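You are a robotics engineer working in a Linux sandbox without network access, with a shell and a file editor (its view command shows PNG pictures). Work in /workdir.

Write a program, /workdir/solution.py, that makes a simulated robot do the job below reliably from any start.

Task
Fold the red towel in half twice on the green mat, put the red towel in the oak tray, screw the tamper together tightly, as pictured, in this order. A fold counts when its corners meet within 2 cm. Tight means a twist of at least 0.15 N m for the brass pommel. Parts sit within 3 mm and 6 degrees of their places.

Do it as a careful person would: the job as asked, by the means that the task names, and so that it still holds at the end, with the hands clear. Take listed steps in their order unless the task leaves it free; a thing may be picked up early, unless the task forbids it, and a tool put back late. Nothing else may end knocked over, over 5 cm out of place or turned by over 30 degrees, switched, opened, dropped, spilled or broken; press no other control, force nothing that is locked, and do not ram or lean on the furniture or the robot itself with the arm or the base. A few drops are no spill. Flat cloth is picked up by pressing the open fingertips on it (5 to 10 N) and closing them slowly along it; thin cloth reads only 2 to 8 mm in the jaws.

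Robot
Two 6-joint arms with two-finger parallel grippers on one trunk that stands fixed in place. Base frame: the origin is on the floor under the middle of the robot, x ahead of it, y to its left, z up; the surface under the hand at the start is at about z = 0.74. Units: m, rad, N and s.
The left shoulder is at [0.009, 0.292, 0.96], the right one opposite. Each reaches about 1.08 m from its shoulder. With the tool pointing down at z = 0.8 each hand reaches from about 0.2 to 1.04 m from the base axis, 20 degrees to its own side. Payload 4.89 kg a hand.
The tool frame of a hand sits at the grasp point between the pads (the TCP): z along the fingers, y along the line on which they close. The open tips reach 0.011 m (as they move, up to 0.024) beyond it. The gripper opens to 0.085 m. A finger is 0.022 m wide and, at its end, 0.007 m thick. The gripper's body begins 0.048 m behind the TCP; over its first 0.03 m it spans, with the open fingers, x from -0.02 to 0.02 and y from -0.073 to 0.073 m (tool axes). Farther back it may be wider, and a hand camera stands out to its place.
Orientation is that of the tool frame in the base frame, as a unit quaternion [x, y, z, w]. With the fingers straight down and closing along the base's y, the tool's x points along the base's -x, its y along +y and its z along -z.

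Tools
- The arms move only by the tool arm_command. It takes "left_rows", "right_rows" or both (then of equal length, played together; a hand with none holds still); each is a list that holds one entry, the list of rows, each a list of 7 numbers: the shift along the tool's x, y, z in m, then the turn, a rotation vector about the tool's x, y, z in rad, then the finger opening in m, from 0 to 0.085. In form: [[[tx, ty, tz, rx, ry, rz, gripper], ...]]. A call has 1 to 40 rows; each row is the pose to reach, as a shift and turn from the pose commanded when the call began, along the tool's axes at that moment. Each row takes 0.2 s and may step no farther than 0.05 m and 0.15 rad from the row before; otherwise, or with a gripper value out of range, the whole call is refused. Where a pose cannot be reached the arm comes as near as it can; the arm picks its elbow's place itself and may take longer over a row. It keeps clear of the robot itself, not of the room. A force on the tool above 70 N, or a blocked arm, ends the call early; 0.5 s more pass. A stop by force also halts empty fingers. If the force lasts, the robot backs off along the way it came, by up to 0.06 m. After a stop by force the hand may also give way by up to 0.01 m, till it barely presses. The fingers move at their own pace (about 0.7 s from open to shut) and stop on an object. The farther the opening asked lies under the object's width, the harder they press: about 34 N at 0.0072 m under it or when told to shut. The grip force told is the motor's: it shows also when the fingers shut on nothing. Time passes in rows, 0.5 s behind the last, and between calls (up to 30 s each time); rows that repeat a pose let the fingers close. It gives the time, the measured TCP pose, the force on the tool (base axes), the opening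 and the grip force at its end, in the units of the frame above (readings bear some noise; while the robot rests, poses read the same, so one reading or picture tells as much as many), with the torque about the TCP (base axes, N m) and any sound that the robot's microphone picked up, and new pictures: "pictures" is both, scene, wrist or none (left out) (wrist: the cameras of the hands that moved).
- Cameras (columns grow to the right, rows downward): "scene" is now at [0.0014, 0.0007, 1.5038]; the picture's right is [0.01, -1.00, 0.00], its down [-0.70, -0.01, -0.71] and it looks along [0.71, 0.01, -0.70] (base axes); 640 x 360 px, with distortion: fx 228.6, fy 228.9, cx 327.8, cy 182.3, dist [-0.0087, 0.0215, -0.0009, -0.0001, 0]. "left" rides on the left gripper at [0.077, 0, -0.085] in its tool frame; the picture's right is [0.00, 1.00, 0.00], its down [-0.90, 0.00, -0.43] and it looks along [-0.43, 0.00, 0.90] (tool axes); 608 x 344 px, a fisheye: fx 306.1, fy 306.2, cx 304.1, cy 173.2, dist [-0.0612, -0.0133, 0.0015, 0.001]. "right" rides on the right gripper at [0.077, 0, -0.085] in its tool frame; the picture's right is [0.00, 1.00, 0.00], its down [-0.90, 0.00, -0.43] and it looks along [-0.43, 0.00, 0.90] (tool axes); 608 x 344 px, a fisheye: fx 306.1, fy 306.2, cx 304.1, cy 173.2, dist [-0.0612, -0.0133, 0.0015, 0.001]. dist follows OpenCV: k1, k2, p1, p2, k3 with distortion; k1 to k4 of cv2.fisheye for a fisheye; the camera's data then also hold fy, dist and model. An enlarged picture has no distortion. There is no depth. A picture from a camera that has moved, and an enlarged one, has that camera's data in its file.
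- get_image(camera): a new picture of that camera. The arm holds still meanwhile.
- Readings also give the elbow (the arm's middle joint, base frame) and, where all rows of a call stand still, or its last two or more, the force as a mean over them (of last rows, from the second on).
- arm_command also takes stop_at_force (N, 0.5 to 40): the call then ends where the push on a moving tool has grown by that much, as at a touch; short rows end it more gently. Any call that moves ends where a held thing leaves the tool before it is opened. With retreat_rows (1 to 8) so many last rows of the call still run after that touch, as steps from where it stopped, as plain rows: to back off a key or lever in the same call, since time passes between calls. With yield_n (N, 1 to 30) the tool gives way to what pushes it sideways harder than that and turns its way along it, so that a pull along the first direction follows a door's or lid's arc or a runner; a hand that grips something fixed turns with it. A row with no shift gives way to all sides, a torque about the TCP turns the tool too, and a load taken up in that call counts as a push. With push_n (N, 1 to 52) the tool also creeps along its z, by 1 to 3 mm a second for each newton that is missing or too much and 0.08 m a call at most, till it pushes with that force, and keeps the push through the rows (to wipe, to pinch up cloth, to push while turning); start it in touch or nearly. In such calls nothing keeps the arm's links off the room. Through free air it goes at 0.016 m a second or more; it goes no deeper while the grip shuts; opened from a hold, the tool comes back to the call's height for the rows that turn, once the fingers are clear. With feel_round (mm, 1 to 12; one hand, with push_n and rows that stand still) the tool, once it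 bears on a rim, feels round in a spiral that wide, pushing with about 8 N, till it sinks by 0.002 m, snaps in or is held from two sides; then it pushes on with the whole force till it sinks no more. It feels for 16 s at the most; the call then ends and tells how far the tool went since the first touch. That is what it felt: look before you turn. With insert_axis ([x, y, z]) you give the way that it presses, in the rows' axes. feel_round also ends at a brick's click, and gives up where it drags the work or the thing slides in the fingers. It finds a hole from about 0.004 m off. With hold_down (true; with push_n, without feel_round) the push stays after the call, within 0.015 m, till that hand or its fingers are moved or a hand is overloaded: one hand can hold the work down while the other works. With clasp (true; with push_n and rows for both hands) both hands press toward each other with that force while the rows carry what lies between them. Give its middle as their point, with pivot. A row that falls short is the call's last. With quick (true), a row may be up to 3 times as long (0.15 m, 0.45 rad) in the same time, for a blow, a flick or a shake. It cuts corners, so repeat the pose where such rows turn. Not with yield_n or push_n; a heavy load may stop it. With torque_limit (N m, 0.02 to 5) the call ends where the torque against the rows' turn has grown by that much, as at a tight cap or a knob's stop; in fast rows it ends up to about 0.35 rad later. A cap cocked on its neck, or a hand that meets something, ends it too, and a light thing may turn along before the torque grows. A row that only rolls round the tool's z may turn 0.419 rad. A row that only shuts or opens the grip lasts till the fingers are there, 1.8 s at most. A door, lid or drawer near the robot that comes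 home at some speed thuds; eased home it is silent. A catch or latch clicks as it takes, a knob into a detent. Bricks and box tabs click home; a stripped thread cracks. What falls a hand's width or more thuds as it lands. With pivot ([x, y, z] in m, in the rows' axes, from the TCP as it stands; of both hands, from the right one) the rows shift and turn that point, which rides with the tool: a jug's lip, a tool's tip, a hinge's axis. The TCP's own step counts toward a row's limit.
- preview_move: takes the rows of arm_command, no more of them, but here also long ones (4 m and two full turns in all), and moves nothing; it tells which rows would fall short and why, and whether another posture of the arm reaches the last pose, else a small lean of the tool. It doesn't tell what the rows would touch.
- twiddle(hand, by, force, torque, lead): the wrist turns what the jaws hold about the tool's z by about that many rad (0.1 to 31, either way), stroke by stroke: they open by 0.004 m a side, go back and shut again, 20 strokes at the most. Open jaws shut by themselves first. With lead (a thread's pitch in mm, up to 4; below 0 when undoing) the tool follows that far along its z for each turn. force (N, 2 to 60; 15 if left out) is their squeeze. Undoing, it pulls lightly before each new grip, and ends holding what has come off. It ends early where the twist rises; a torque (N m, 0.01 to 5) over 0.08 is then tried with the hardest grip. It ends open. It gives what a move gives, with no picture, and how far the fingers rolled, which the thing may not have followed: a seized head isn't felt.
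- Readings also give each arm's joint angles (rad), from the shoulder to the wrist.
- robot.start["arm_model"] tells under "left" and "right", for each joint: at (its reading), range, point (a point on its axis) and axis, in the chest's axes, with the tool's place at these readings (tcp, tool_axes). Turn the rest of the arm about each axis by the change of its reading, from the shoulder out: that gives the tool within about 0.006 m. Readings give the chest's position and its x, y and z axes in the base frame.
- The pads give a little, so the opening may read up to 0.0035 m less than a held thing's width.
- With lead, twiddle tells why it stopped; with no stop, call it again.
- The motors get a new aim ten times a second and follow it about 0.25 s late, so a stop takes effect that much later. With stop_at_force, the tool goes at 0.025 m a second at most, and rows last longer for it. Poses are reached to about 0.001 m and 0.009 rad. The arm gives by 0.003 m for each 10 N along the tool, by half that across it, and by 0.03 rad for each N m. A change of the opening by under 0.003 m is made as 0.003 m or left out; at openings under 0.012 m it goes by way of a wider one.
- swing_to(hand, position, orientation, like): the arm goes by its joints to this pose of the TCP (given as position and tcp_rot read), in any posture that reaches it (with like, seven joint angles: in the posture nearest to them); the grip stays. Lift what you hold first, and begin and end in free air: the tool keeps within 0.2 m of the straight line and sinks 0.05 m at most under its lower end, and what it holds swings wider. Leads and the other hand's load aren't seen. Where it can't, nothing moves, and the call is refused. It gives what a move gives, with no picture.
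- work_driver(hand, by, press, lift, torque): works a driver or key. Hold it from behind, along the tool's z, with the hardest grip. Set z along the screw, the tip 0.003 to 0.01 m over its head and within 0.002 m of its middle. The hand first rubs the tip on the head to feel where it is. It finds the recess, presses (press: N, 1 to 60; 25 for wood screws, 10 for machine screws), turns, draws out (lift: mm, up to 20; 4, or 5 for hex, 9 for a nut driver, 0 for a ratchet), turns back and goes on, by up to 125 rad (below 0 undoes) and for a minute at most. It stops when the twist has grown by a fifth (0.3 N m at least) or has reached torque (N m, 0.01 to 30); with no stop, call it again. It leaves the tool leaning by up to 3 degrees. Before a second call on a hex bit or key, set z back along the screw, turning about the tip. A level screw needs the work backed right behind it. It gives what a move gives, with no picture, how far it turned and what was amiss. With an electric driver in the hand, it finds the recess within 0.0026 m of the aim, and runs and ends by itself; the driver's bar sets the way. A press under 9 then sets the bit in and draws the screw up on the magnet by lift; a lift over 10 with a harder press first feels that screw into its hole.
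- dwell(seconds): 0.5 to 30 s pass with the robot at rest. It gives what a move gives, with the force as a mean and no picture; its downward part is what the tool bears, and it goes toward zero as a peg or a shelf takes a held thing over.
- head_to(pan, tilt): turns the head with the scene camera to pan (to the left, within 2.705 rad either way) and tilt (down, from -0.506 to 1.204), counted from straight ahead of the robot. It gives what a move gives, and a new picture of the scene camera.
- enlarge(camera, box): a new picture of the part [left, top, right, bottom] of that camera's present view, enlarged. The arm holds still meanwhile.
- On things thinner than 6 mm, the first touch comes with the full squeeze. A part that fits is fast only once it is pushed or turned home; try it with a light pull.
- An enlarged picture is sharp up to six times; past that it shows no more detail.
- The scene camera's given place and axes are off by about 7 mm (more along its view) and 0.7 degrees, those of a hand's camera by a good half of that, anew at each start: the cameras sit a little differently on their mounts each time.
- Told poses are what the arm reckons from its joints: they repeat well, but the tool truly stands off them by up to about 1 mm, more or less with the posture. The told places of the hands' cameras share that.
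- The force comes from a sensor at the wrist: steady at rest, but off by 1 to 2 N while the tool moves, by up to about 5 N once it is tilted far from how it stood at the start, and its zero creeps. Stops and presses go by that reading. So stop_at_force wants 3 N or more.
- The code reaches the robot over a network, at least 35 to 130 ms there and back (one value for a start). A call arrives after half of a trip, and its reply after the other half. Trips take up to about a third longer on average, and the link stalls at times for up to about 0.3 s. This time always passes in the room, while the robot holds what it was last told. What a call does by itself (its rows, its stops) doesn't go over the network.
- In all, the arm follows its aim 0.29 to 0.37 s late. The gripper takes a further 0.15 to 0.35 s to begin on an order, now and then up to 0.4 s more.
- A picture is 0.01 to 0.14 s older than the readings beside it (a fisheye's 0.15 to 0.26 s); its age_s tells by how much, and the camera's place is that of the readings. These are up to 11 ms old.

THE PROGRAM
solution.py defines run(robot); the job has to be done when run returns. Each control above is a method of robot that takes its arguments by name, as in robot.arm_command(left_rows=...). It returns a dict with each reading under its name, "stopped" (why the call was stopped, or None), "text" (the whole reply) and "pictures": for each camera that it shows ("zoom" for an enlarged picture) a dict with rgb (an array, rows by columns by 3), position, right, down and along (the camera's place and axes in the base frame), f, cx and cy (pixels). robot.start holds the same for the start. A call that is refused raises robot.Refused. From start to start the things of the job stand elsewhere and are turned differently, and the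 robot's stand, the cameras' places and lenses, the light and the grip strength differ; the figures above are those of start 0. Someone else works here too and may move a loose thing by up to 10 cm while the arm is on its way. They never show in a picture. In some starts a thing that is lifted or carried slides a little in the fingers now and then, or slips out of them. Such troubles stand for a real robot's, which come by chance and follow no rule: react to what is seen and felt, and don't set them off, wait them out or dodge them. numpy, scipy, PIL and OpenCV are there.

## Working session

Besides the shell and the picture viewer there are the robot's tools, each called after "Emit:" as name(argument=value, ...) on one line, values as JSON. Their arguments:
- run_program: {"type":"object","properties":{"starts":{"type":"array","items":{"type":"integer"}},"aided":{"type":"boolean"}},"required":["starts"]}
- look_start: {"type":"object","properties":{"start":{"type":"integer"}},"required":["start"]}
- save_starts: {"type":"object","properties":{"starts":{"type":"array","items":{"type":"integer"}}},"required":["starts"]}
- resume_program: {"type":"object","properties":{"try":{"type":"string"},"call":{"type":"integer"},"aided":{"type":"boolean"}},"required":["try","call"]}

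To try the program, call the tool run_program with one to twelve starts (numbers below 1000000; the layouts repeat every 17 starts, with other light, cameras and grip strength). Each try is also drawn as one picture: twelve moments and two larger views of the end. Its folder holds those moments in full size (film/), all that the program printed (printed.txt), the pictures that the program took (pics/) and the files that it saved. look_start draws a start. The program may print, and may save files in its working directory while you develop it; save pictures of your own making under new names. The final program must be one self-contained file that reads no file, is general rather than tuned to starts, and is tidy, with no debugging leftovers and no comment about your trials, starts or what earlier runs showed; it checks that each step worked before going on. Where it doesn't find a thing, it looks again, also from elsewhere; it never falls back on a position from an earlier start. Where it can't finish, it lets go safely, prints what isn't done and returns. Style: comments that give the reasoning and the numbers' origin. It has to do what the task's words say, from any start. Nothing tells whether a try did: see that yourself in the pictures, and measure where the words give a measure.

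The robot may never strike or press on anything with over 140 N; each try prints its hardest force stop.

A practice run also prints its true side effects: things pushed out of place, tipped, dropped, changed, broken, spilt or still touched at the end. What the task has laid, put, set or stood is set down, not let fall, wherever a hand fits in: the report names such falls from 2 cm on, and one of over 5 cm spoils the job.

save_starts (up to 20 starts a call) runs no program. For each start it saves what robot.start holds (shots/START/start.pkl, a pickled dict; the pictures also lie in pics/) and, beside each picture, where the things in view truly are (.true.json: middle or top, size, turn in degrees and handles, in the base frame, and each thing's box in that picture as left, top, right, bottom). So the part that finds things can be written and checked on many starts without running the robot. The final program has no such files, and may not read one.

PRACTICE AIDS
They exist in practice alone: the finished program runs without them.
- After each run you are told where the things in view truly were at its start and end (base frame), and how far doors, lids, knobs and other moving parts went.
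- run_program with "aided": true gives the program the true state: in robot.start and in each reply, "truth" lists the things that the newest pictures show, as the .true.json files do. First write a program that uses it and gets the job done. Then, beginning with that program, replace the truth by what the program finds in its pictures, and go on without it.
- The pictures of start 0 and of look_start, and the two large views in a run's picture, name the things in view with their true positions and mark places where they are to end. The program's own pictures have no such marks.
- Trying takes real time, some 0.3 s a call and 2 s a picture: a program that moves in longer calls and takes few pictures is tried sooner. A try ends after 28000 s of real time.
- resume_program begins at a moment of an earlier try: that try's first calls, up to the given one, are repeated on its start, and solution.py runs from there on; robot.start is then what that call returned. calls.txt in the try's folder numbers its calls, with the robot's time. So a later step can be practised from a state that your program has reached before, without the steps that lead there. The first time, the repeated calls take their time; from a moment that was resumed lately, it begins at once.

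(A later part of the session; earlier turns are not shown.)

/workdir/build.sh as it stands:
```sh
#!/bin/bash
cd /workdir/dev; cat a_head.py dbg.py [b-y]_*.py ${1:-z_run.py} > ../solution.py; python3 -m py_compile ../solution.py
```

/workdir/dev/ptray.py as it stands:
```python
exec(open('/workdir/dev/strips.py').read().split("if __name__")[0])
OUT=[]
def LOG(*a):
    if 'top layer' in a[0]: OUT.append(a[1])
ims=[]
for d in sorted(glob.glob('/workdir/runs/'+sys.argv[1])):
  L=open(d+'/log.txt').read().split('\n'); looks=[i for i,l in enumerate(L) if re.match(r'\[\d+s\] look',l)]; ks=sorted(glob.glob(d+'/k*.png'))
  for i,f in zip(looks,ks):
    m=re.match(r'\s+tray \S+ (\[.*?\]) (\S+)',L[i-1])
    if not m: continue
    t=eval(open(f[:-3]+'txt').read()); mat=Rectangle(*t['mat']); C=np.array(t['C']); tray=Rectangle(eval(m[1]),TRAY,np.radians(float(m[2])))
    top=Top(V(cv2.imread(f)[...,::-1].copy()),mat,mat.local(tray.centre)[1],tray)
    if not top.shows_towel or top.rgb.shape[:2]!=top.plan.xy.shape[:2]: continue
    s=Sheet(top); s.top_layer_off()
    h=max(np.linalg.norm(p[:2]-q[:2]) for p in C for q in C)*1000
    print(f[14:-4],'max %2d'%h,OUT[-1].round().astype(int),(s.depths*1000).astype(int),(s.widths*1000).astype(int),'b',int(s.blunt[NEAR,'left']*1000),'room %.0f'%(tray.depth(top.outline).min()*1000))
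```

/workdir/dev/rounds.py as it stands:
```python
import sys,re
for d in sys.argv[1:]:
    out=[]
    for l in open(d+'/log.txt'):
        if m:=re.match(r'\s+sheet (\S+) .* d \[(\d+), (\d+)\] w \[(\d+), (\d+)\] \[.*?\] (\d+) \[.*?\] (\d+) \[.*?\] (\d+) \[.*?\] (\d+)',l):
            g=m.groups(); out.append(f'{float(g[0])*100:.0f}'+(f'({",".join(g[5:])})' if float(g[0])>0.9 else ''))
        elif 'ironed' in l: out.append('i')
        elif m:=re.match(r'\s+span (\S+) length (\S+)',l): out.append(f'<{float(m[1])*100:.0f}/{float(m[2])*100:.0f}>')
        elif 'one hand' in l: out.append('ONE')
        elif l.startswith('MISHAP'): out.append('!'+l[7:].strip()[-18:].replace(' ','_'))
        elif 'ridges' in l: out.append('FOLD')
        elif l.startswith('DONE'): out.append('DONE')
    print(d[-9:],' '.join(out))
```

Emit:
run_program(starts=[160,161,162,163,164,165,166,167,168,169,171,172], aided=true)

```text
start 160: the program ran to its end; ended at 293 s after 156 calls; force stops 0; side effects: none; picture: runs/074_start160/film.png
truly, at the start (base frame, m): red towel middle [0.746, 0.007, 0.762], its own corners [[0.693, -0.021, 0.743], [0.791, -0.085, 0.749], [0.799, -0.05, 0.743], [0.687, 0.12, 0.744]], 22% lying open; green mat top [0.745, 0.005, 0.742], turned -90.0 degrees; towel tray top [0.707, 0.329, 0.746], turned -93.0 degrees; tamping disc middle [0.657, -0.235, 0.777], turned -125.0 degrees; blue levelling collar middle [0.998, -0.165, 0.745], turned 75.0 degrees; walnut tamper grip middle [0.841, -0.295, 0.758], turned 47.0 degrees; brass pommel middle [0.597, -0.343, 0.749], turned -39.0 degrees; new seal middle [0.675, -0.403, 0.745], turned -90.0 degrees; cracked seal middle [0.76, -0.403, 0.745], turned -90.0 degrees; brass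 crown disc middle [0.655, -0.481, 0.745], turned -90.0 degrees; knurled nut middle [0.655, -0.553, 0.748], turned -90.0 degrees; oak tray middle [0.707, 0.329, 0.754], turned -93.0 degrees; yellow tray middle [0.72, -0.66, 0.751], turned -90.0 degrees; leaflet middle [1.009, -0.57, 0.873], turned -90.0 degrees
truly, at the end (base frame, m): red towel middle [0.699, 0.323, 0.751], its own corners [[0.611, 0.377, 0.747], [0.621, 0.381, 0.747], [0.627, 0.392, 0.756], [0.621, 0.394, 0.747]], 26% lying open; green mat top [0.745, 0.005, 0.742], turned -90.0 degrees; towel tray top [0.707, 0.329, 0.746], turned -93.0 degrees; tamping disc middle [0.657, -0.235, 0.777], turned -125.0 degrees; blue levelling collar middle [0.998, -0.165, 0.745], turned 75.0 degrees; walnut tamper grip middle [0.841, -0.295, 0.758], turned 47.0 degrees; brass pommel middle [0.597, -0.343, 0.749], turned -39.0 degrees; new seal middle [0.675, -0.403, 0.745], turned -90.0 degrees; cracked seal middle [0.76, -0.403, 0.745], turned -90.0 degrees; oak tray middle [0.707, 0.329, 0.754], turned -93.0 degrees; brass crown disc middle [0.655, -0.481, 0.745], turned -90.0 degrees; knurled nut middle [0.655, -0.553, 0.748], turned -90.0 degrees; yellow tray middle [0.72, -0.66, 0.751], turned -90.0 degrees; leaflet middle [1.009, -0.57, 0.873], turned -90.0 degrees

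start 161: the program ran to its end; ended at 475 s after 252 calls; force stops 0; side effects: none; picture: runs/074_start161/film.png
truly, at the start (base frame, m): red towel middle [0.763, 0.007, 0.76], its own corners [[0.69, 0.002, 0.743], [0.752, -0.091, 0.747], [0.785, -0.05, 0.771], [0.826, 0.122, 0.743]], 24% lying open; green mat top [0.745, 0.005, 0.742], turned -90.0 degrees; towel tray top [0.713, 0.328, 0.746], turned -91.0 degrees; tamping disc middle [0.917, -0.284, 0.777], turned 153.0 degrees; blue levelling collar middle [0.752, -0.317, 0.745], turned -62.0 degrees; walnut tamper grip middle [0.836, -0.266, 0.758], turned -44.0 degrees; brass pommel middle [0.679, -0.235, 0.749], turned -20.0 degrees; new seal middle [0.675, -0.403, 0.745], turned -90.0 degrees; brass crown disc middle [0.655, -0.481, 0.745], turned -90.0 degrees; oak tray middle [0.713, 0.328, 0.754], turned -91.0 degrees; cracked seal middle [0.76, -0.403, 0.745], turned -90.0 degrees; knurled nut middle [0.655, -0.553, 0.748], turned -90.0 degrees
truly, at the end (base frame, m): red towel middle [0.699, 0.322, 0.751], its own corners [[0.624, 0.386, 0.758], [0.622, 0.388, 0.758], [0.617, 0.382, 0.753], [0.617, 0.377, 0.747]], 26% lying open; green mat top [0.745, 0.005, 0.742], turned -90.0 degrees; towel tray top [0.713, 0.328, 0.746], turned -91.0 degrees; tamping disc middle [0.917, -0.284, 0.777], turned 153.0 degrees; blue levelling collar middle [0.752, -0.317, 0.745], turned -62.0 degrees; walnut tamper grip middle [0.836, -0.266, 0.758], turned -44.0 degrees; brass pommel middle [0.679, -0.235, 0.749], turned -20.0 degrees; new seal middle [0.675, -0.403, 0.745], turned -90.0 degrees; cracked seal middle [0.76, -0.403, 0.745], turned -90.0 degrees; oak tray middle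 [0.713, 0.328, 0.754], turned -91.0 degrees; brass crown disc middle [0.655, -0.481, 0.745], turned -90.0 degrees; knurled nut middle [0.655, -0.553, 0.748], turned -90.0 degrees; yellow tray middle [0.72, -0.66, 0.751], turned -90.0 degrees; leaflet middle [1.009, -0.57, 0.873], turned -90.0 degrees
the first fold is askew; trying again

start 162: the program ran to its end; ended at 494 s after 260 calls; force stops 0; side effects: none; picture: runs/074_start162/film.png
truly, at the start (base frame, m): red towel middle [0.766, 0.001, 0.758], its own corners [[0.706, 0.003, 0.743], [0.702, -0.126, 0.745], [0.819, -0.067, 0.743], [0.793, 0.129, 0.743]], 28% lying open; green mat top [0.745, 0.005, 0.742], turned -90.0 degrees; towel tray top [0.799, 0.342, 0.746], turned -86.0 degrees; tamping disc middle [0.94, -0.198, 0.777], turned -71.0 degrees; blue levelling collar middle [0.773, -0.303, 0.745], turned 172.0 degrees; walnut tamper grip middle [0.651, -0.27, 0.758], turned 45.0 degrees; brass pommel middle [1.046, -0.179, 0.749], turned 30.0 degrees; new seal middle [0.675, -0.403, 0.745], turned -90.0 degrees; cracked seal middle [0.76, -0.403, 0.745], turned -90.0 degrees; brass crown disc middle [0.655, -0.481, 0.745], turned -90.0 degrees; knurled nut middle [0.655, -0.553, 0.748], turned -90.0 degrees; oak tray middle [0.799, 0.342, 0.754], turned -86.0 degrees; yellow tray middle [0.72, -0.66, 0.751], turned -90.0 degrees
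truly, at the end (base frame, m): red towel middle [0.765, 0.02, 0.753], its own corners [[0.814, 0.212, 0.758], [0.69, -0.077, 0.761], [0.821, -0.156, 0.757], [0.669, 0.081, 0.751]], 35% lying open; green mat top [0.745, 0.005, 0.742], turned -90.0 degrees; towel tray top [0.799, 0.342, 0.746], turned -86.0 degrees; tamping disc middle [0.94, -0.198, 0.777], turned -71.0 degrees; blue levelling collar middle [0.773, -0.303, 0.745], turned 172.0 degrees; walnut tamper grip middle [0.651, -0.27, 0.758], turned 45.0 degrees; brass pommel middle [1.046, -0.179, 0.749], turned 30.0 degrees; new seal middle [0.675, -0.403, 0.745], turned -90.0 degrees; cracked seal middle [0.76, -0.403, 0.745], turned -90.0 degrees; brass crown disc middle [0.655, -0.481, 0.745], turned -90.0 degrees; knurled nut middle [0.655, -0.553, 0.748], turned -90.0 degrees; yellow tray middle [0.72, -0.66, 0.751], turned -90.0 degrees; leaflet middle [1.009, -0.57, 0.873], turned -90.0 degrees; leaflet middle [1.046, 0.118, 0.873], turned -93.0 degrees
the towel slipped out of the fingers; trying again

start 163: the program ran to its end; ended at 481 s after 276 calls; force stops 0; side effects: none; picture: runs/074_start163/film.png
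truly, at the start (base frame, m): red towel middle [0.903, 0.003, 0.763], its own corners [[0.847, -0.022, 0.743], [0.929, -0.102, 0.761], [0.949, -0.042, 0.749], [0.892, 0.107, 0.743]], 22% lying open; green mat top [0.845, 0.005, 0.742], turned -90.0 degrees; towel tray top [0.828, 0.324, 0.746], turned -89.0 degrees; tamping disc middle [0.976, -0.301, 0.777], turned 133.0 degrees; blue levelling collar middle [0.875, -0.304, 0.745], turned -64.0 degrees; walnut tamper grip middle [0.783, -0.327, 0.758], turned 38.0 degrees; brass pommel middle [0.75, -0.262, 0.749], turned -146.0 degrees; new seal middle [0.775, -0.403, 0.745], turned -90.0 degrees; brass crown disc middle [0.755, -0.481, 0.745], turned -90.0 degrees; knurled nut middle [0.755, -0.553, 0.748], turned -90.0 degrees; cracked seal middle [0.86, -0.403, 0.745], turned -90.0 degrees; oak tray middle [0.828, 0.324, 0.754], turned -89.0 degrees
truly, at the end (base frame, m): red towel middle [0.82, 0.027, 0.758], its own corners [[0.852, -0.097, 0.749], [0.827, -0.064, 0.746], [0.763, -0.013, 0.743], [0.764, -0.029, 0.761]], 24% lying open; green mat top [0.845, 0.005, 0.742], turned -90.0 degrees; towel tray top [0.828, 0.324, 0.746], turned -89.0 degrees; tamping disc middle [0.976, -0.301, 0.777], turned 133.0 degrees; blue levelling collar middle [0.875, -0.304, 0.745], turned -64.0 degrees; walnut tamper grip middle [0.783, -0.327, 0.758], turned 38.0 degrees; brass pommel middle [0.75, -0.262, 0.749], turned -146.0 degrees; new seal middle [0.775, -0.403, 0.745], turned -90.0 degrees; cracked seal middle [0.86, -0.403, 0.745], turned -90.0 degrees; brass crown disc middle [0.755, -0.481, 0.745], turned -90.0 degrees; knurled nut middle [0.755, -0.553, 0.748], turned -90.0 degrees; yellow tray middle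 [0.82, -0.66, 0.751], turned -90.0 degrees; leaflet middle [1.109, -0.57, 0.873], turned -90.0 degrees; oak tray middle [0.828, 0.324, 0.754], turned -89.0 degrees; leaflet middle [1.178, -0.121, 0.873], turned -100.0 degrees
the towel does not lie folded in the tray; trying again

start 164: the program ran to its end; ended at 382 s after 202 calls; force stops 0; side effects: none; picture: runs/074_start164/film.png
truly, at the start (base frame, m): red towel middle [0.776, -0.03, 0.76], its own corners [[0.72, -0.046, 0.743], [0.806, -0.128, 0.749], [0.827, -0.101, 0.743], [0.73, 0.079, 0.743]], 22% lying open; towel tray top [0.856, 0.287, 0.746], turned -92.0 degrees; tamping disc middle [0.894, -0.356, 0.777], turned -170.0 degrees; blue levelling collar middle [0.952, -0.129, 0.747], turned 16.0 degrees; walnut tamper grip middle [0.786, -0.31, 0.758], turned -46.0 degrees; brass pommel middle [0.683, -0.333, 0.749], turned 114.0 degrees; new seal middle [0.725, -0.453, 0.745], turned -90.0 degrees; brass crown disc middle [0.705, -0.531, 0.745], turned -90.0 degrees; cracked seal middle [0.81, -0.453, 0.745], turned -90.0 degrees; knurled nut middle [0.705, -0.603, 0.748], turned -90.0 degrees; oak tray middle [0.856, 0.287, 0.754], turned -92.0 degrees
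truly, at the end (base frame, m): red towel middle [0.838, 0.285, 0.752], its own corners [[0.762, 0.35, 0.747], [0.755, 0.314, 0.747], [0.77, 0.35, 0.756], [0.754, 0.339, 0.755]], 25% lying open; green mat top [0.795, -0.045, 0.742], turned -90.0 degrees; towel tray top [0.855, 0.287, 0.746], turned -92.0 degrees; tamping disc middle [0.894, -0.356, 0.777], turned -170.0 degrees; blue levelling collar middle [0.952, -0.129, 0.747], turned 16.0 degrees; walnut tamper grip middle [0.786, -0.31, 0.758], turned -46.0 degrees; brass pommel middle [0.683, -0.333, 0.749], turned 114.0 degrees; new seal middle [0.725, -0.453, 0.745], turned -90.0 degrees; cracked seal middle [0.81, -0.453, 0.745], turned -90.0 degrees; oak tray middle [0.855, 0.287, 0.754], turned -92.0 degrees; brass crown disc middle [0.705, -0.531, 0.745], turned -90.0 degrees; knurled nut middle [0.705, -0.603, 0.748], turned -90.0 degrees; yellow tray middle [0.77, -0.71, 0.751], turned -90.0 degrees; leaflet middle [1.059, -0.62, 0.873], turned -90.0 degrees; leaflet middle [1.119, -0.146, 0.873], turned -94.0 degrees

start 165: the program ran to its end; ended at 519 s after 263 calls; force stops 0; side effects: none; picture: runs/074_start165/film.png
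truly, at the start (base frame, m): red towel middle [0.784, -0.039, 0.759], its own corners [[0.705, -0.056, 0.747], [0.779, -0.14, 0.748], [0.804, -0.127, 0.743], [0.795, 0.085, 0.743]], 22% lying open; green mat top [0.745, -0.045, 0.742], turned -90.0 degrees; towel tray top [0.725, 0.304, 0.746], turned -92.0 degrees; tamping disc middle [0.622, -0.355, 0.777], turned -159.0 degrees; blue levelling collar middle [1.004, -0.252, 0.745], turned -12.0 degrees; walnut tamper grip middle [0.878, -0.34, 0.758], turned -83.0 degrees; brass pommel middle [0.747, -0.323, 0.749], turned 40.0 degrees; new seal middle [0.675, -0.453, 0.745], turned -90.0 degrees; brass crown disc middle [0.655, -0.531, 0.745], turned -90.0 degrees; cracked seal middle [0.76, -0.453, 0.745], turned -90.0 degrees; knurled nut middle [0.655, -0.603, 0.748], turned -90.0 degrees; oak tray middle [0.725, 0.304, 0.754], turned -92.0 degrees; yellow tray middle [0.72, -0.71, 0.751], turned -90.0 degrees
truly, at the end (base frame, m): red towel middle [0.713, 0.3, 0.751], its own corners [[0.627, 0.351, 0.748], [0.625, 0.35, 0.747], [0.633, 0.356, 0.765], [0.63, 0.357, 0.747]], 25% lying open; green mat top [0.745, -0.045, 0.742], turned -90.0 degrees; towel tray top [0.725, 0.304, 0.746], turned -92.0 degrees; tamping disc middle [0.622, -0.355, 0.777], turned -159.0 degrees; blue levelling collar middle [1.004, -0.252, 0.745], turned -12.0 degrees; walnut tamper grip middle [0.878, -0.34, 0.758], turned -83.0 degrees; brass pommel middle [0.747, -0.323, 0.749], turned 40.0 degrees; new seal middle [0.675, -0.453, 0.745], turned -90.0 degrees; cracked seal middle [0.76, -0.453, 0.745], turned -90.0 degrees; oak tray middle [0.725, 0.304, 0.754], turned -92.0 degrees; brass crown disc middle [0.655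, -0.531, 0.745], turned -90.0 degrees; knurled nut middle [0.655, -0.603, 0.748], turned -90.0 degrees; yellow tray middle [0.72, -0.71, 0.751], turned -90.0 degrees; leaflet middle [1.009, -0.62, 0.873], turned -90.0 degrees

start 166: the program ran to its end; ended at 408 s after 215 calls; force stops 0; side effects: none; picture: runs/074_start166/film.png
truly, at the start (base frame, m): red towel middle [0.768, -0.094, 0.766], its own corners [[0.71, -0.116, 0.747], [0.8, -0.196, 0.75], [0.831, -0.125, 0.743], [0.717, 0.011, 0.743]], 20% lying open; green mat top [0.745, -0.095, 0.742], turned -90.0 degrees; towel tray top [0.715, 0.236, 0.746], turned -85.0 degrees; tamping disc middle [0.911, -0.353, 0.777], turned -77.0 degrees; blue levelling collar middle [0.708, -0.376, 0.745], turned 58.0 degrees; walnut tamper grip middle [0.837, -0.388, 0.758], turned 56.0 degrees; brass pommel middle [0.606, -0.437, 0.749], turned 25.0 degrees; new seal middle [0.675, -0.503, 0.745], turned -90.0 degrees; oak tray middle [0.715, 0.236, 0.754], turned -85.0 degrees; brass crown disc middle [0.655, -0.581, 0.745], turned -90.0 degrees; cracked seal middle [0.76, -0.503, 0.745], turned -90.0 degrees; knurled nut middle [0.655, -0.653, 0.748], turned -90.0 degrees
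truly, at the end (base frame, m): red towel middle [0.705, 0.236, 0.75], its own corners [[0.614, 0.281, 0.756], [0.621, 0.282, 0.757], [0.618, 0.288, 0.747], [0.612, 0.284, 0.755]], 26% lying open; green mat top [0.745, -0.095, 0.742], turned -90.0 degrees; towel tray top [0.715, 0.236, 0.746], turned -85.0 degrees; tamping disc middle [0.911, -0.353, 0.777], turned -77.0 degrees; blue levelling collar middle [0.708, -0.376, 0.745], turned 58.0 degrees; walnut tamper grip middle [0.837, -0.388, 0.758], turned 56.0 degrees; brass pommel middle [0.606, -0.437, 0.749], turned 25.0 degrees; new seal middle [0.675, -0.503, 0.745], turned -90.0 degrees; cracked seal middle [0.76, -0.503, 0.745], turned -90.0 degrees; oak tray middle [0.715, 0.236, 0.754], turned -85.0 degrees; brass crown disc middle [0.655, -0.581, 0.745], turned -90.0 degrees; knurled nut middle [0.655, -0.653, 0.748], turned -90.0 degrees; yellow tray middle [0.72, -0.76, 0.751], turned -90.0 degrees; leaflet middle [1.04, 0.007, 0.873], turned -79.0 degrees; leaflet middle [1.009, -0.67, 0.873], turned -90.0 degrees
the towel slipped out of the fingers; trying again

start 167: the program ran to its end; ended at 392 s after 202 calls; force stops 0; side effects: none; picture: runs/074_start167/film.png
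truly, at the start (base frame, m): red towel middle [0.731, 0.002, 0.76], its own corners [[0.675, -0.051, 0.745], [0.786, -0.076, 0.746], [0.798, -0.062, 0.743], [0.667, 0.106, 0.744]], 22% lying open; towel tray top [0.725, 0.335, 0.746], turned -96.0 degrees; tamping disc middle [0.909, -0.269, 0.777], turned 93.0 degrees; blue levelling collar middle [0.765, -0.276, 0.745], turned 75.0 degrees; walnut tamper grip middle [0.688, -0.272, 0.758], turned -161.0 degrees; brass pommel middle [0.859, -0.342, 0.749], turned 149.0 degrees; oak tray middle [0.725, 0.335, 0.754], turned -96.0 degrees; new seal middle [0.675, -0.403, 0.745], turned -90.0 degrees; brass crown disc middle [0.655, -0.481, 0.745], turned -90.0 degrees; cracked seal middle [0.76, -0.403, 0.745], turned -90.0 degrees; knurled nut middle [0.655, -0.553, 0.748], turned -90.0 degrees
truly, at the end (base frame, m): red towel middle [0.714, 0.337, 0.75], its own corners [[0.643, 0.407, 0.758], [0.644, 0.404, 0.758], [0.643, 0.41, 0.747], [0.641, 0.407, 0.748]], 26% lying open; green mat top [0.745, 0.005, 0.742], turned -90.0 degrees; towel tray top [0.724, 0.336, 0.746], turned -96.0 degrees; tamping disc middle [0.909, -0.269, 0.777], turned 93.0 degrees; blue levelling collar middle [0.765, -0.276, 0.745], turned 75.0 degrees; walnut tamper grip middle [0.688, -0.272, 0.758], turned -161.0 degrees; brass pommel middle [0.859, -0.342, 0.749], turned 149.0 degrees; new seal middle [0.675, -0.403, 0.745], turned -90.0 degrees; cracked seal middle [0.76, -0.403, 0.745], turned -90.0 degrees; oak tray middle [0.724, 0.336, 0.754], turned -96.0 degrees; brass crown disc middle [0.655, -0.481, 0.745], turned -90.0 degrees; knurled nut middle [0.655, -0.553, 0.748], turned -90.0 degrees; yellow tray middle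 [0.72, -0.66, 0.751], turned -90.0 degrees; leaflet middle [1.009, -0.57, 0.873], turned -90.0 degrees
the towel slipped out of the fingers; trying again

start 168: the program ran to its end; ended at 485 s after 257 calls; force stops 0; side effects: none; picture: runs/074_start168/film.png
truly, at the start (base frame, m): red towel middle [0.798, 0.028, 0.76], its own corners [[0.74, -0.005, 0.743], [0.846, -0.066, 0.75], [0.858, -0.021, 0.743], [0.757, 0.139, 0.743]], 23% lying open; green mat top [0.745, 0.005, 0.742], turned -90.0 degrees; towel tray top [0.746, 0.333, 0.746], turned -89.0 degrees; tamping disc middle [0.711, -0.32, 0.777], turned 31.0 degrees; blue levelling collar middle [0.808, -0.279, 0.745], turned -69.0 degrees; walnut tamper grip middle [0.94, -0.072, 0.758], turned 13.0 degrees; brass pommel middle [0.896, -0.257, 0.749], turned -62.0 degrees; new seal middle [0.675, -0.403, 0.745], turned -90.0 degrees; cracked seal middle [0.76, -0.403, 0.745], turned -90.0 degrees; brass crown disc middle [0.655, -0.481, 0.745], turned -90.0 degrees; knurled nut middle [0.655, -0.553, 0.748], turned -90.0 degrees; oak tray middle [0.746, 0.333, 0.754], turned -89.0 degrees; yellow tray middle [0.72, -0.66, 0.751], turned -90.0 degrees; leaflet middle [1.009, -0.57, 0.873], turned -90.0 degrees
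truly, at the end (base frame, m): red towel middle [0.761, -0.04, 0.746], its own corners [[0.869, 0.133, 0.75], [0.869, -0.187, 0.757], [0.678, -0.227, 0.741], [0.627, 0.123, 0.75]], 90% lying open; green mat top [0.745, 0.005, 0.742], turned -90.0 degrees; towel tray top [0.746, 0.333, 0.746], turned -89.0 degrees; tamping disc middle [0.711, -0.32, 0.777], turned 31.0 degrees; blue levelling collar middle [0.808, -0.279, 0.745], turned -69.0 degrees; walnut tamper grip middle [0.94, -0.072, 0.758], turned 13.0 degrees; brass pommel middle [0.896, -0.257, 0.749], turned -62.0 degrees; new seal middle [0.675, -0.403, 0.745], turned -90.0 degrees; cracked seal middle [0.76, -0.403, 0.745], turned -90.0 degrees; brass crown disc middle [0.655, -0.481, 0.745], turned -90.0 degrees; knurled nut middle [0.655, -0.553, 0.748], turned -90.0 degrees; yellow tray middle [0.72, -0.66, 0.751], turned -90.0 degrees; leaflet middle [1.009, -0.57, 0.873], turned -90.0 degrees

start 169: the program ran to its end; ended at 337 s after 177 calls; force stops 0; side effects: none; picture: runs/074_start169/film.png
truly, at the start (base frame, m): red towel middle [0.754, -0.129, 0.76], its own corners [[0.676, -0.143, 0.745], [0.76, -0.226, 0.747], [0.778, -0.225, 0.757], [0.77, -0.007, 0.743]], 22% lying open; green mat top [0.745, -0.095, 0.742], turned -90.0 degrees; towel tray top [0.764, 0.241, 0.746], turned -97.0 degrees; tamping disc middle [0.841, -0.33, 0.778], turned -97.0 degrees; blue levelling collar middle [0.943, -0.396, 0.745], turned -112.0 degrees; walnut tamper grip middle [0.656, -0.321, 0.759], turned -112.0 degrees; brass pommel middle [0.745, -0.381, 0.749], turned 24.0 degrees; new seal middle [0.675, -0.503, 0.745], turned -90.0 degrees; brass crown disc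 middle [0.655, -0.581, 0.745], turned -90.0 degrees; oak tray middle [0.764, 0.241, 0.754], turned -97.0 degrees; cracked seal middle [0.76, -0.503, 0.745], turned -90.0 degrees; knurled nut middle [0.655, -0.653, 0.748], turned -90.0 degrees
truly, at the end (base frame, m): red towel middle [0.758, 0.241, 0.75], its own corners [[0.683, 0.309, 0.754], [0.68, 0.297, 0.754], [0.681, 0.313, 0.747], [0.675, 0.305, 0.751]], 26% lying open; green mat top [0.745, -0.095, 0.742], turned -90.0 degrees; towel tray top [0.764, 0.241, 0.746], turned -97.0 degrees; tamping disc middle [0.841, -0.33, 0.778], turned -97.0 degrees; blue levelling collar middle [0.943, -0.396, 0.745], turned -112.0 degrees; walnut tamper grip middle [0.656, -0.321, 0.759], turned -112.0 degrees; brass pommel middle [0.745, -0.381, 0.749], turned 24.0 degrees; new seal middle [0.675, -0.503, 0.745], turned -90.0 degrees; cracked seal middle [0.76, -0.503, 0.745], turned -90.0 degrees; oak tray middle [0.764, 0.241, 0.754], turned -97.0 degrees; brass crown disc middle [0.655, -0.581, 0.745], turned -90.0 degrees; knurled nut middle [0.655, -0.653, 0.748], turned -90.0 degrees; yellow tray middle [0.72, -0.76, 0.751], turned -90.0 degrees; leaflet middle [1.009, -0.67, 0.873], turned -90.0 degrees

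start 171: the program ran to its end; ended at 497 s after 271 calls; force stops 0; side effects: none; picture: runs/074_start171/film.png
truly, at the start (base frame, m): red towel middle [0.83, -0.013, 0.76], its own corners [[0.754, -0.026, 0.746], [0.821, -0.111, 0.744], [0.84, -0.098, 0.759], [0.848, 0.105, 0.744]], 21% lying open; green mat top [0.845, 0.005, 0.742], turned -90.0 degrees; towel tray top [0.842, 0.336, 0.746], turned -90.0 degrees; tamping disc middle [0.814, -0.321, 0.777], turned -137.0 degrees; blue levelling collar middle [0.912, -0.229, 0.746], turned -125.0 degrees; walnut tamper grip middle [0.935, -0.33, 0.758], turned 19.0 degrees; brass pommel middle [0.72, -0.236, 0.749], turned 7.0 degrees; brass crown disc middle [0.755, -0.481, 0.745], turned -90.0 degrees; new seal middle [0.775, -0.403, 0.745], turned -90.0 degrees; knurled nut middle [0.755, -0.553, 0.748], turned -90.0 degrees; cracked seal middle [0.86, -0.403, 0.745], turned -90.0 degrees; yellow tray middle [0.82, -0.66, 0.751], turned -90.0 degrees
truly, at the end (base frame, m): red towel middle [0.835, 0.335, 0.751], its own corners [[0.756, 0.398, 0.747], [0.754, 0.396, 0.756], [0.752, 0.394, 0.757], [0.755, 0.389, 0.764]], 26% lying open; green mat top [0.845, 0.005, 0.742], turned -90.0 degrees; towel tray top [0.842, 0.336, 0.746], turned -90.0 degrees; tamping disc middle [0.814, -0.321, 0.777], turned -137.0 degrees; blue levelling collar middle [0.912, -0.229, 0.746], turned -125.0 degrees; walnut tamper grip middle [0.935, -0.33, 0.758], turned 19.0 degrees; brass pommel middle [0.72, -0.236, 0.749], turned 7.0 degrees; new seal middle [0.775, -0.403, 0.745], turned -90.0 degrees; cracked seal middle [0.86, -0.403, 0.745], turned -90.0 degrees; oak tray middle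 [0.842, 0.336, 0.754], turned -90.0 degrees; brass crown disc middle [0.755, -0.481, 0.745], turned -90.0 degrees; knurled nut middle [0.755, -0.553, 0.748], turned -90.0 degrees; yellow tray middle [0.82, -0.66, 0.751], turned -90.0 degrees; leaflet middle [1.109, -0.57, 0.873], turned -90.0 degrees
the first fold is askew; trying again

start 172: the program ran to its end; ended at 383 s after 202 calls; force stops 0; side effects: none; picture: runs/074_start172/film.png
truly, at the start (base frame, m): red towel middle [0.862, 0.061, 0.762], its own corners [[0.81, 0.041, 0.744], [0.916, -0.017, 0.745], [0.929, 0.005, 0.747], [0.796, 0.152, 0.743]], 20% lying open; green mat top [0.845, 0.005, 0.742], turned -90.0 degrees; towel tray top [0.814, 0.347, 0.746], turned -93.0 degrees; tamping disc middle [0.955, -0.303, 0.777], turned 157.0 degrees; blue levelling collar middle [0.877, -0.252, 0.745], turned -93.0 degrees; walnut tamper grip middle [0.72, -0.26, 0.758], turned -9.0 degrees; brass pommel middle [0.784, -0.312, 0.749], turned 55.0 degrees; brass crown disc middle [0.755, -0.481, 0.745], turned -90.0 degrees; new seal middle [0.775, -0.403, 0.745], turned -90.0 degrees; knurled nut middle [0.755, -0.553, 0.748], turned -90.0 degrees; oak tray middle [0.814, 0.347, 0.754], turned -93.0 degrees; cracked seal middle [0.86, -0.403, 0.745], turned -90.0 degrees; yellow tray middle [0.82, -0.66, 0.751], turned -90.0 degrees
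truly, at the end (base frame, m): red towel middle [0.799, 0.345, 0.752], its own corners [[0.717, 0.407, 0.747], [0.776, 0.394, 0.747], [0.711, 0.398, 0.755], [0.71, 0.389, 0.756]], 26% lying open; green mat top [0.845, 0.005, 0.742], turned -90.0 degrees; towel tray top [0.814, 0.347, 0.746], turned -93.0 degrees; tamping disc middle [0.955, -0.303, 0.777], turned 157.0 degrees; blue levelling collar middle [0.877, -0.252, 0.745], turned -93.0 degrees; walnut tamper grip middle [0.72, -0.26, 0.758], turned -9.0 degrees; brass pommel middle [0.784, -0.312, 0.749], turned 55.0 degrees; new seal middle [0.775, -0.403, 0.745], turned -90.0 degrees; cracked seal middle [0.86, -0.403, 0.745], turned -90.0 degrees; oak tray middle [0.814, 0.347, 0.754], turned -93.0 degrees; brass crown disc middle [0.755, -0.481, 0.745], turned -90.0 degrees; knurled nut middle [0.755, -0.553, 0.748], turned -90.0 degrees; yellow tray middle [0.82, -0.66, 0.751], turned -90.0 degrees; leaflet middle [1.109, -0.57, 0.873], turned -90.0 degrees
```

```bash
cd /workdir; python3 dev/rounds.py runs/074_*; python3 dev/corners.py runs/074_*; python3 dev/stages.py runs/074_*; python3 dev/ptray.py '074_*'
```

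```text
_start160 25 <31/16> 56 <33/22> 92(0,6,23,3) <32/22> 101(11,3,5,9) i 101(11,3,4,3) i 102(5,3,3,3) FOLD 51 i 25 26 i 26 DONE
_start161 26 <35/16> 55 <33/21> 96(1,3,0,5) i 96(3,2,0,4) FOLD 53 !irst_fold_is_askew 52 <21/18> 54 <24/33> 82 <41/17> 49 <30/24> 95(5,5,13,5) <32/21> 99(7,2,11,15) i 100(6,2,0,5) FOLD 50 i 26 26 i 26 DONE
_start162 30 <36/16> 57 <26/20> 75 <27/22> 86 <27/22> 88 <39/15> 57 !out_of_the_fingers ONE 50 <33/11> 52 <43/13> 49 <29/20> 46 <27/18> 50 <33/7> 36 <38/13> 55 <30/18> 44 <41/12> 37
_start163 24 <28/20> 55 <24/22> 84 <27/22> 90 <32/22> 99(5,5,4,15) i 100(5,5,2,12) <31/23> 101(2,10,16,5) i 100(2,11,10,2) i 100(3,6,10,3) FOLD 51 i 26 25 i 19 !folded_in_the_tray 11 ONE 18 ONE 25
_start164 23 <34/14> 49 <28/20> 47 <27/20> 49 <39/10> 52 <32/21> 92(5,3,5,7) <32/22> 98(3,5,5,11) i 100(4,4,5,6) FOLD 50 i 24 24 i 25 DONE
_start165 22 <33/16> 59 <26/20> 66 <25/23> 80 <26/22> 87 <28/23> 87 <28/22> 98(17,1,7,5) <31/23> 98(6,1,8,4) i 99(11,1,18,4) <33/24> 100(18,4,1,13) i 101(17,3,0,4) i 101(6,3,0,3) FOLD 51 i 25 27 i 27 DONE
_start166 23 <32/18> 46 !out_of_the_fingers ONE 56 <29/23> 85 <34/24> 102(12,4,2,11) i 102(11,4,2,1) i 102(16,4,3,1) <31/22> 90 i 99(5,3,7,1) i 100(4,2,3,1) FOLD 51 i 26 26 i 26 DONE
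_start167 22 !out_of_the_fingers ONE 36 <31/14> 51 <27/19> 59 <29/23> 87 <27/23> 96(11,0,8,6) <31/22> 100(5,1,15,7) i 101(5,0,9,3) FOLD 51 i 25 27 i 27 DONE
_start168 25 <34/15> 53 <31/23> 79 <29/22> 98(4,6,19,3) i 93(2,6,8,3) <32/22> 99(9,2,6,10) i 100(9,2,6,6) i 100(9,2,6,6) <32/22> 100(5,6,16,0) i 101(4,6,12,0) <32/22> 100(10,3,7,11) i 101(10,2,6,6) i 101(13,3,5,4) <32/23> 99(8,3,2,13) i 96(9,3,3,13) i 64 <26/22> 92(8,10,0,3) <34/21> 94(3,11,3,4) <32/22> 97(3,2,3,10) i 90(4,7,0,12)
_start169 23 <29/15> 55 <25/22> 75 <28/22> 88 <26/23> 89 i 98(0,6,3,5) i 98(0,7,1,2) FOLD 51 i 26 25 i 25 DONE
_start171 22 <33/15> 59 <31/22> 76 <29/22> 96(6,11,13,4) i 97(5,10,4,0) i 98(6,4,4,1) FOLD 53 !irst_fold_is_askew 52 <21/18> 55 <21/21> 45 <29/21> 94(4,3,4,9) <32/22> 100(6,9,2,5) i 100(6,9,2,4) i 101(6,7,3,6) FOLD 51 i 26 27 i 27 DONE
_start172 20 <35/16> 54 <31/16> 45 <37/11> 48 <33/22> 88 <33/23> 97(8,5,0,19) i 98(8,6,1,5) FOLD 50 i 24 25 i 26 DONE
074_160  NL*b5 z14 NR b3 z0  FL b3 z1  FR*b3 z12  | f1 N 3 F16 | 19/35 o[6,5,13,4] z[9,34,5,0] | 23/26 o[4,10,13,4] z[0,15,3,0] | 21/23 o[7,8,13,5] z[0,9,0,0] 
074_161  NL b3 z0  NR*b2 z0  FL*b0 z0  FR b4 z3   | f1 N19 F46 st fold is askew
074_161  NL*b6 z0  NR b2 z8  FL b0 z12 FR*b5 z13  | f1 N 5 F 8 | 11/30 o[2,3,6,7] z[26,28,19,0] | 11/16 o[4,4,2,7] z[12,12,7,0] | 12/16 o[4,4,3,7] z[11,11,6,0] 
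074_163  NL b3 z0  NR*b6 z5  FL*b10z2  FR b3 z11  | f1 N10 F15 | 17/28 o[9,6,6,8] z[22,24,10,0] | 11/30 o[5,2,4,7] z[24,29,11,0] | 84/85 o[6,69,7,16] z[3,0,3,13] lded in the tray
074_164  NL*b4 z1  NR b4 z0  FL b5 z0  FR*b6 z12  | f1 N15 F 8 | 21/24 o[9,12,5,5] z[15,18,9,0] | 35/38 o[6,14,6,25] z[19,16,10,0] | 39/40 o[7,12,6,30] z[8,9,0,0] 
074_165  NL*b6 z10 NR b3 z0  FL b0 z10 FR*b3 z16  | f1 N 7 F15 |  9/31 o[1,5,1,6] z[7,30,7,0] | 11/21 o[4,6,3,5] z[0,18,2,0] | 10/20 o[3,5,2,4] z[0,18,1,0] 
074_166  NL b4 z0  NR*b2 z0  FL*b3 z17 FR b1 z12  | f1 N 7 F16 | 13/28 o[3,2,2,9] z[25,25,24,0] | 10/13 o[2,6,4,5] z[11,11,9,0] |  9/12 o[2,5,4,5] z[9,10,8,0] 
074_167  NL b5 z0  NR*b0 z0  FL*b9 z3  FR b3 z11  | f1 N 6 F15 |  8/26 o[3,0,2,6] z[25,26,11,0] |  5/15 o[1,2,1,4] z[13,14,2,0] |  6/12 o[0,3,2,3] z[11,11,1,0] 
074_169  NL b0 z0  NR*b7 z0  FL*b1 z7  FR b2 z1   | f1 N 8 F 9 | 15/19 o[3,6,4,8] z[10,11,7,0] | 17/18 o[2,11,6,6] z[8,7,4,0] | 16/17 o[3,10,5,6] z[7,7,4,0] 
074_171  NL b6 z0  NR*b4 z0  FL*b4 z17 FR b1 z0   | f1 N18 F33 st fold is askew
074_171  NL b6 z0  NR*b7 z3  FL*b3 z9  FR b6 z1   | f1 N 7 F10 |  5/22 o[3,4,1,2] z[16,22,12,0] | 11/21 o[2,7,1,3] z[12,18,10,0] |  9/19 o[2,6,1,3] z[10,17,9,0] 
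074_172  NL*b8 z0  NR b6 z0  FL b1 z4  FR*b5 z17  | f1 N15 F15 | 26/32 o[17,9,11,5] z[30,23,12,0] | 60/61 o[10,2,12,55] z[11,7,0,0] | 66/66 o[8,3,11,62] z[9,8,0,0] 
074_start160    9, -8 |   4,  4 |   0, -8 |  16,  5 |   8, 11 |   7, 10 |   5, 13 |   7, 14 |   7, 13 |   7, 13 |  10, 11 |   8, 14
074_start161    3, -6 |   7,  6 |   0, -9 |   7,  3 |   5,  8 |   3,  8 |  10,  9 |  13, 20 |  11, 21 |  13, 12 |   6,  6 |   6,  7
074_start163    8, -8 |   7,  5 |   4,  2 |  -6, -5 | -11, -6 | -14, -5 |  -2, -3 |   3, 11 |   3,  8 |  -1,  2 |  -7,  0
074_start164    2, -5 |   6,  6 |   1, -4 |   3, -3 |   6,  0 |   1,  0 |   5,  1 |  13,  9 |  10, 10 |  12,  9 |   5, 10 |   3, 12
074_start165    7, -3 |   4,  6 |   0, -9 |   1,  2 |   0,  4 |  -4,  4 |   0,  9 |  -4, 10 |  -4, 10 |  -5,  9 |   6,  7 |   5,  6
074_start166    9, -9 |   5,  7 |   2,  2 |  -2, -4 |  -2, -5 |  -2, -5 |   2, -2 |   5, -1 |   4, -2 |   6, -1 |   3, -3 |   2, -4
074_start167    7, -8 |   4,  2 |   3,  4 |  -2, -4 |  -3, -1 |  -3, -1 |   2,  3 |   5,  0 |   6,  1 |  12,  2 |   1, -1 |   1, -3
074_start169    1, -3 |   2,  1 |   2, -3 |   9, -4 |   6, -3 |   5, -5 |   4, -4 |   5, -3 |   4, -4 |   2, -6 |   3, -6 |   3, -6
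074_start171    0, -8 |   5,  5 |   5,  1 |   1, -2 |  -1, -2 |  -1, -2 |   0, -2 |   5,  8 |   6,  6 |   4, -3 |   0, -6 |  -1, -5
074_start172    0, -4 |  12, 10 |  -3, -7 |  19, -3 |   6, -6 |   4, -8 |  11,  0 | -37,-11 | -36, -7 | -36, -8 | -28,-13 | -36, -7
              seenL   | seenR   | drag    | over1   | free1   | ironed1 | clamped1 | laid1   | shut1   | laid2   | free2   | END1   
mean            5, -6 |   6,  6 |   2, -3 |   5, -2 |   1, -0 |  -0, -0 |   4,  2 |   2,  6 |   1,  6 |   2,  3 |  -0,  0 |  -1,  2
std             3,  2 |   3,  2 |   2,  5 |   8,  4 |   6,  6 |   6,  6 |   4,  6 |  14,  9 |  13,  8 |  14,  7 |  10,  8 |  13,  8
074_start160/k017 max 23 [9 1] [181 180] [127 118] b 13 room 11
074_start160/k020 max 21 [-1  0] [173 185] [129 118] b 4 room 12
074_start161/k028 max 11 [10 -3] [178 179] [126 123] b 0 room 10
074_start161/k031 max 12 [11 -4] [179 180] [127 124] b 1 room 10
074_start163/k022 max 11 [ -8 -13] [170 179] [121 120] b 10 room 10
074_start163/k025 max 84 [ 1 13] [134  93] [204 130] b 28 room -29
074_start164/k022 max 35 [10  6] [166 169] [125 124] b 12 room 13
074_start164/k025 max 38 [7 8] [168 168] [124 124] b 3 room 14
074_start165/k028 max 11 [-2  1] [175 187] [127 123] b 1 room 11
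074_start165/k031 max 10 [-2  0] [176 186] [127 125] b 1 room 11
074_start166/k023 max 10 [ 3 -8] [172 191] [121 128] b 1 room 10
074_start166/k026 max  9 [  0 -10] [170 193] [123 130] b 1 room 10
074_start167/k022 max  5 [  4 -15] [184 182] [124 127] b 1 room 11
074_start167/k025 max  6 [  4 -13] [185 184] [123 127] b 0 room 11
074_start169/k019 max 17 [ -4 -15] [180 179] [127 127] b 2 room 15
074_start169/k022 max 16 [  0 -15] [185 170] [127 125] b 3 room 13
074_start171/k030 max 11 [13  1] [182 187] [120 124] b 0 room 10
074_start171/k033 max  9 [12  1] [182 188] [122 123] b 0 room 11
074_start172/k020 max 60 [-12  -2] [170 178] [123 128] b 6 room 11
074_start172/k023 max 66 [-11   0] [173 180] [121 127] b 3 room 10
```

```bash
cd /workdir; ls dev; ls runs | tail -20; wc -l dev/*.py; cat dev/go.sh
```

```text
a_head.py
b_motion.py
base0.py
bias.py
blunt.py
c_cam.py
carry.py
cases.txt
claims
corners.py
cover.py
ctest.py
ctest2.py
ctest3.py
d_cell.py
dbg.py
e_look.py
exp1.py
exp10.txt
exp11.txt
exp12.txt
exp13.txt
exp14.txt
exp15.txt
exp16.txt
exp17.txt
exp18.txt
exp19.txt
exp2.py
exp3.txt
exp4.txt
exp5.txt
exp6.txt
exp7.txt
exp7_lib.txt
exp8.txt
exp8_lib.txt
exp9.txt
exp9_lib.txt
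exputil.py
f_cloth.py
g_spread.py
go.sh
h_fold.py
hooks.py
kin.py
ktest.py
mont.py
near.py
old
outcomes.py
p_parts.py
pinches.py
plib.py
poltest.py
ptest.py
ptest2.py
ptest3.py
ptest4.py
ptest5.py
ptop.py
ptop2.py
ptop3.py
ptray.py
q_tamper.py
rounds.py
short.py
show.sh
stages.py
stripes.py
strips.py
t_lib.txt
tools.py
tops.py
truth.py
variants.txt
vis0.py
weak.py
x_common.txt
z_run.py
zz.txt
069_start156
069_start157
069_start158
069_start159
070_start148
071_start148
072_start148
073_start6
074_start160
074_start161
074_start162
074_start163
074_start164
074_start165
074_start166
074_start167
074_start168
074_start169
074_start171
074_start172
    52 dev/a_head.py
   157 dev/b_motion.py
    48 dev/base0.py
    22 dev/bias.py
    16 dev/blunt.py
    69 dev/c_cam.py
    11 dev/carry.py
    22 dev/corners.py
     9 dev/cover.py
    28 dev/ctest.py
    10 dev/ctest2.py
     6 dev/ctest3.py
   171 dev/d_cell.py
    37 dev/dbg.py
   194 dev/e_look.py
    76 dev/exp1.py
    16 dev/exp2.py
    44 dev/exputil.py
   156 dev/f_cloth.py
   192 dev/g_spread.py
   258 dev/h_fold.py
    11 dev/hooks.py
    43 dev/kin.py
    20 dev/ktest.py
    17 dev/mont.py
     9 dev/near.py
    28 dev/outcomes.py
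   180 dev/p_parts.py
    17 dev/pinches.py
    14 dev/plib.py
    30 dev/poltest.py
    28 dev/ptest.py
    22 dev/ptest2.py
    19 dev/ptest3.py
    13 dev/ptest4.py
     9 dev/ptest5.py
    20 dev/ptop.py
    17 dev/ptop2.py
    20 dev/ptop3.py
    16 dev/ptray.py
   407 dev/q_tamper.py
    13 dev/rounds.py
    14 dev/short.py
    22 dev/stages.py
    14 dev/stripes.py
    33 dev/strips.py
    25 dev/tools.py
     7 dev/tops.py
    16 dev/truth.py
    18 dev/vis0.py
    20 dev/weak.py
    29 dev/z_run.py
  2745 total
#!/bin/bash
cd /workdir/dev; cat x_common.txt "$@" > zz.txt; cd ..; ./build.sh zz.txt
```

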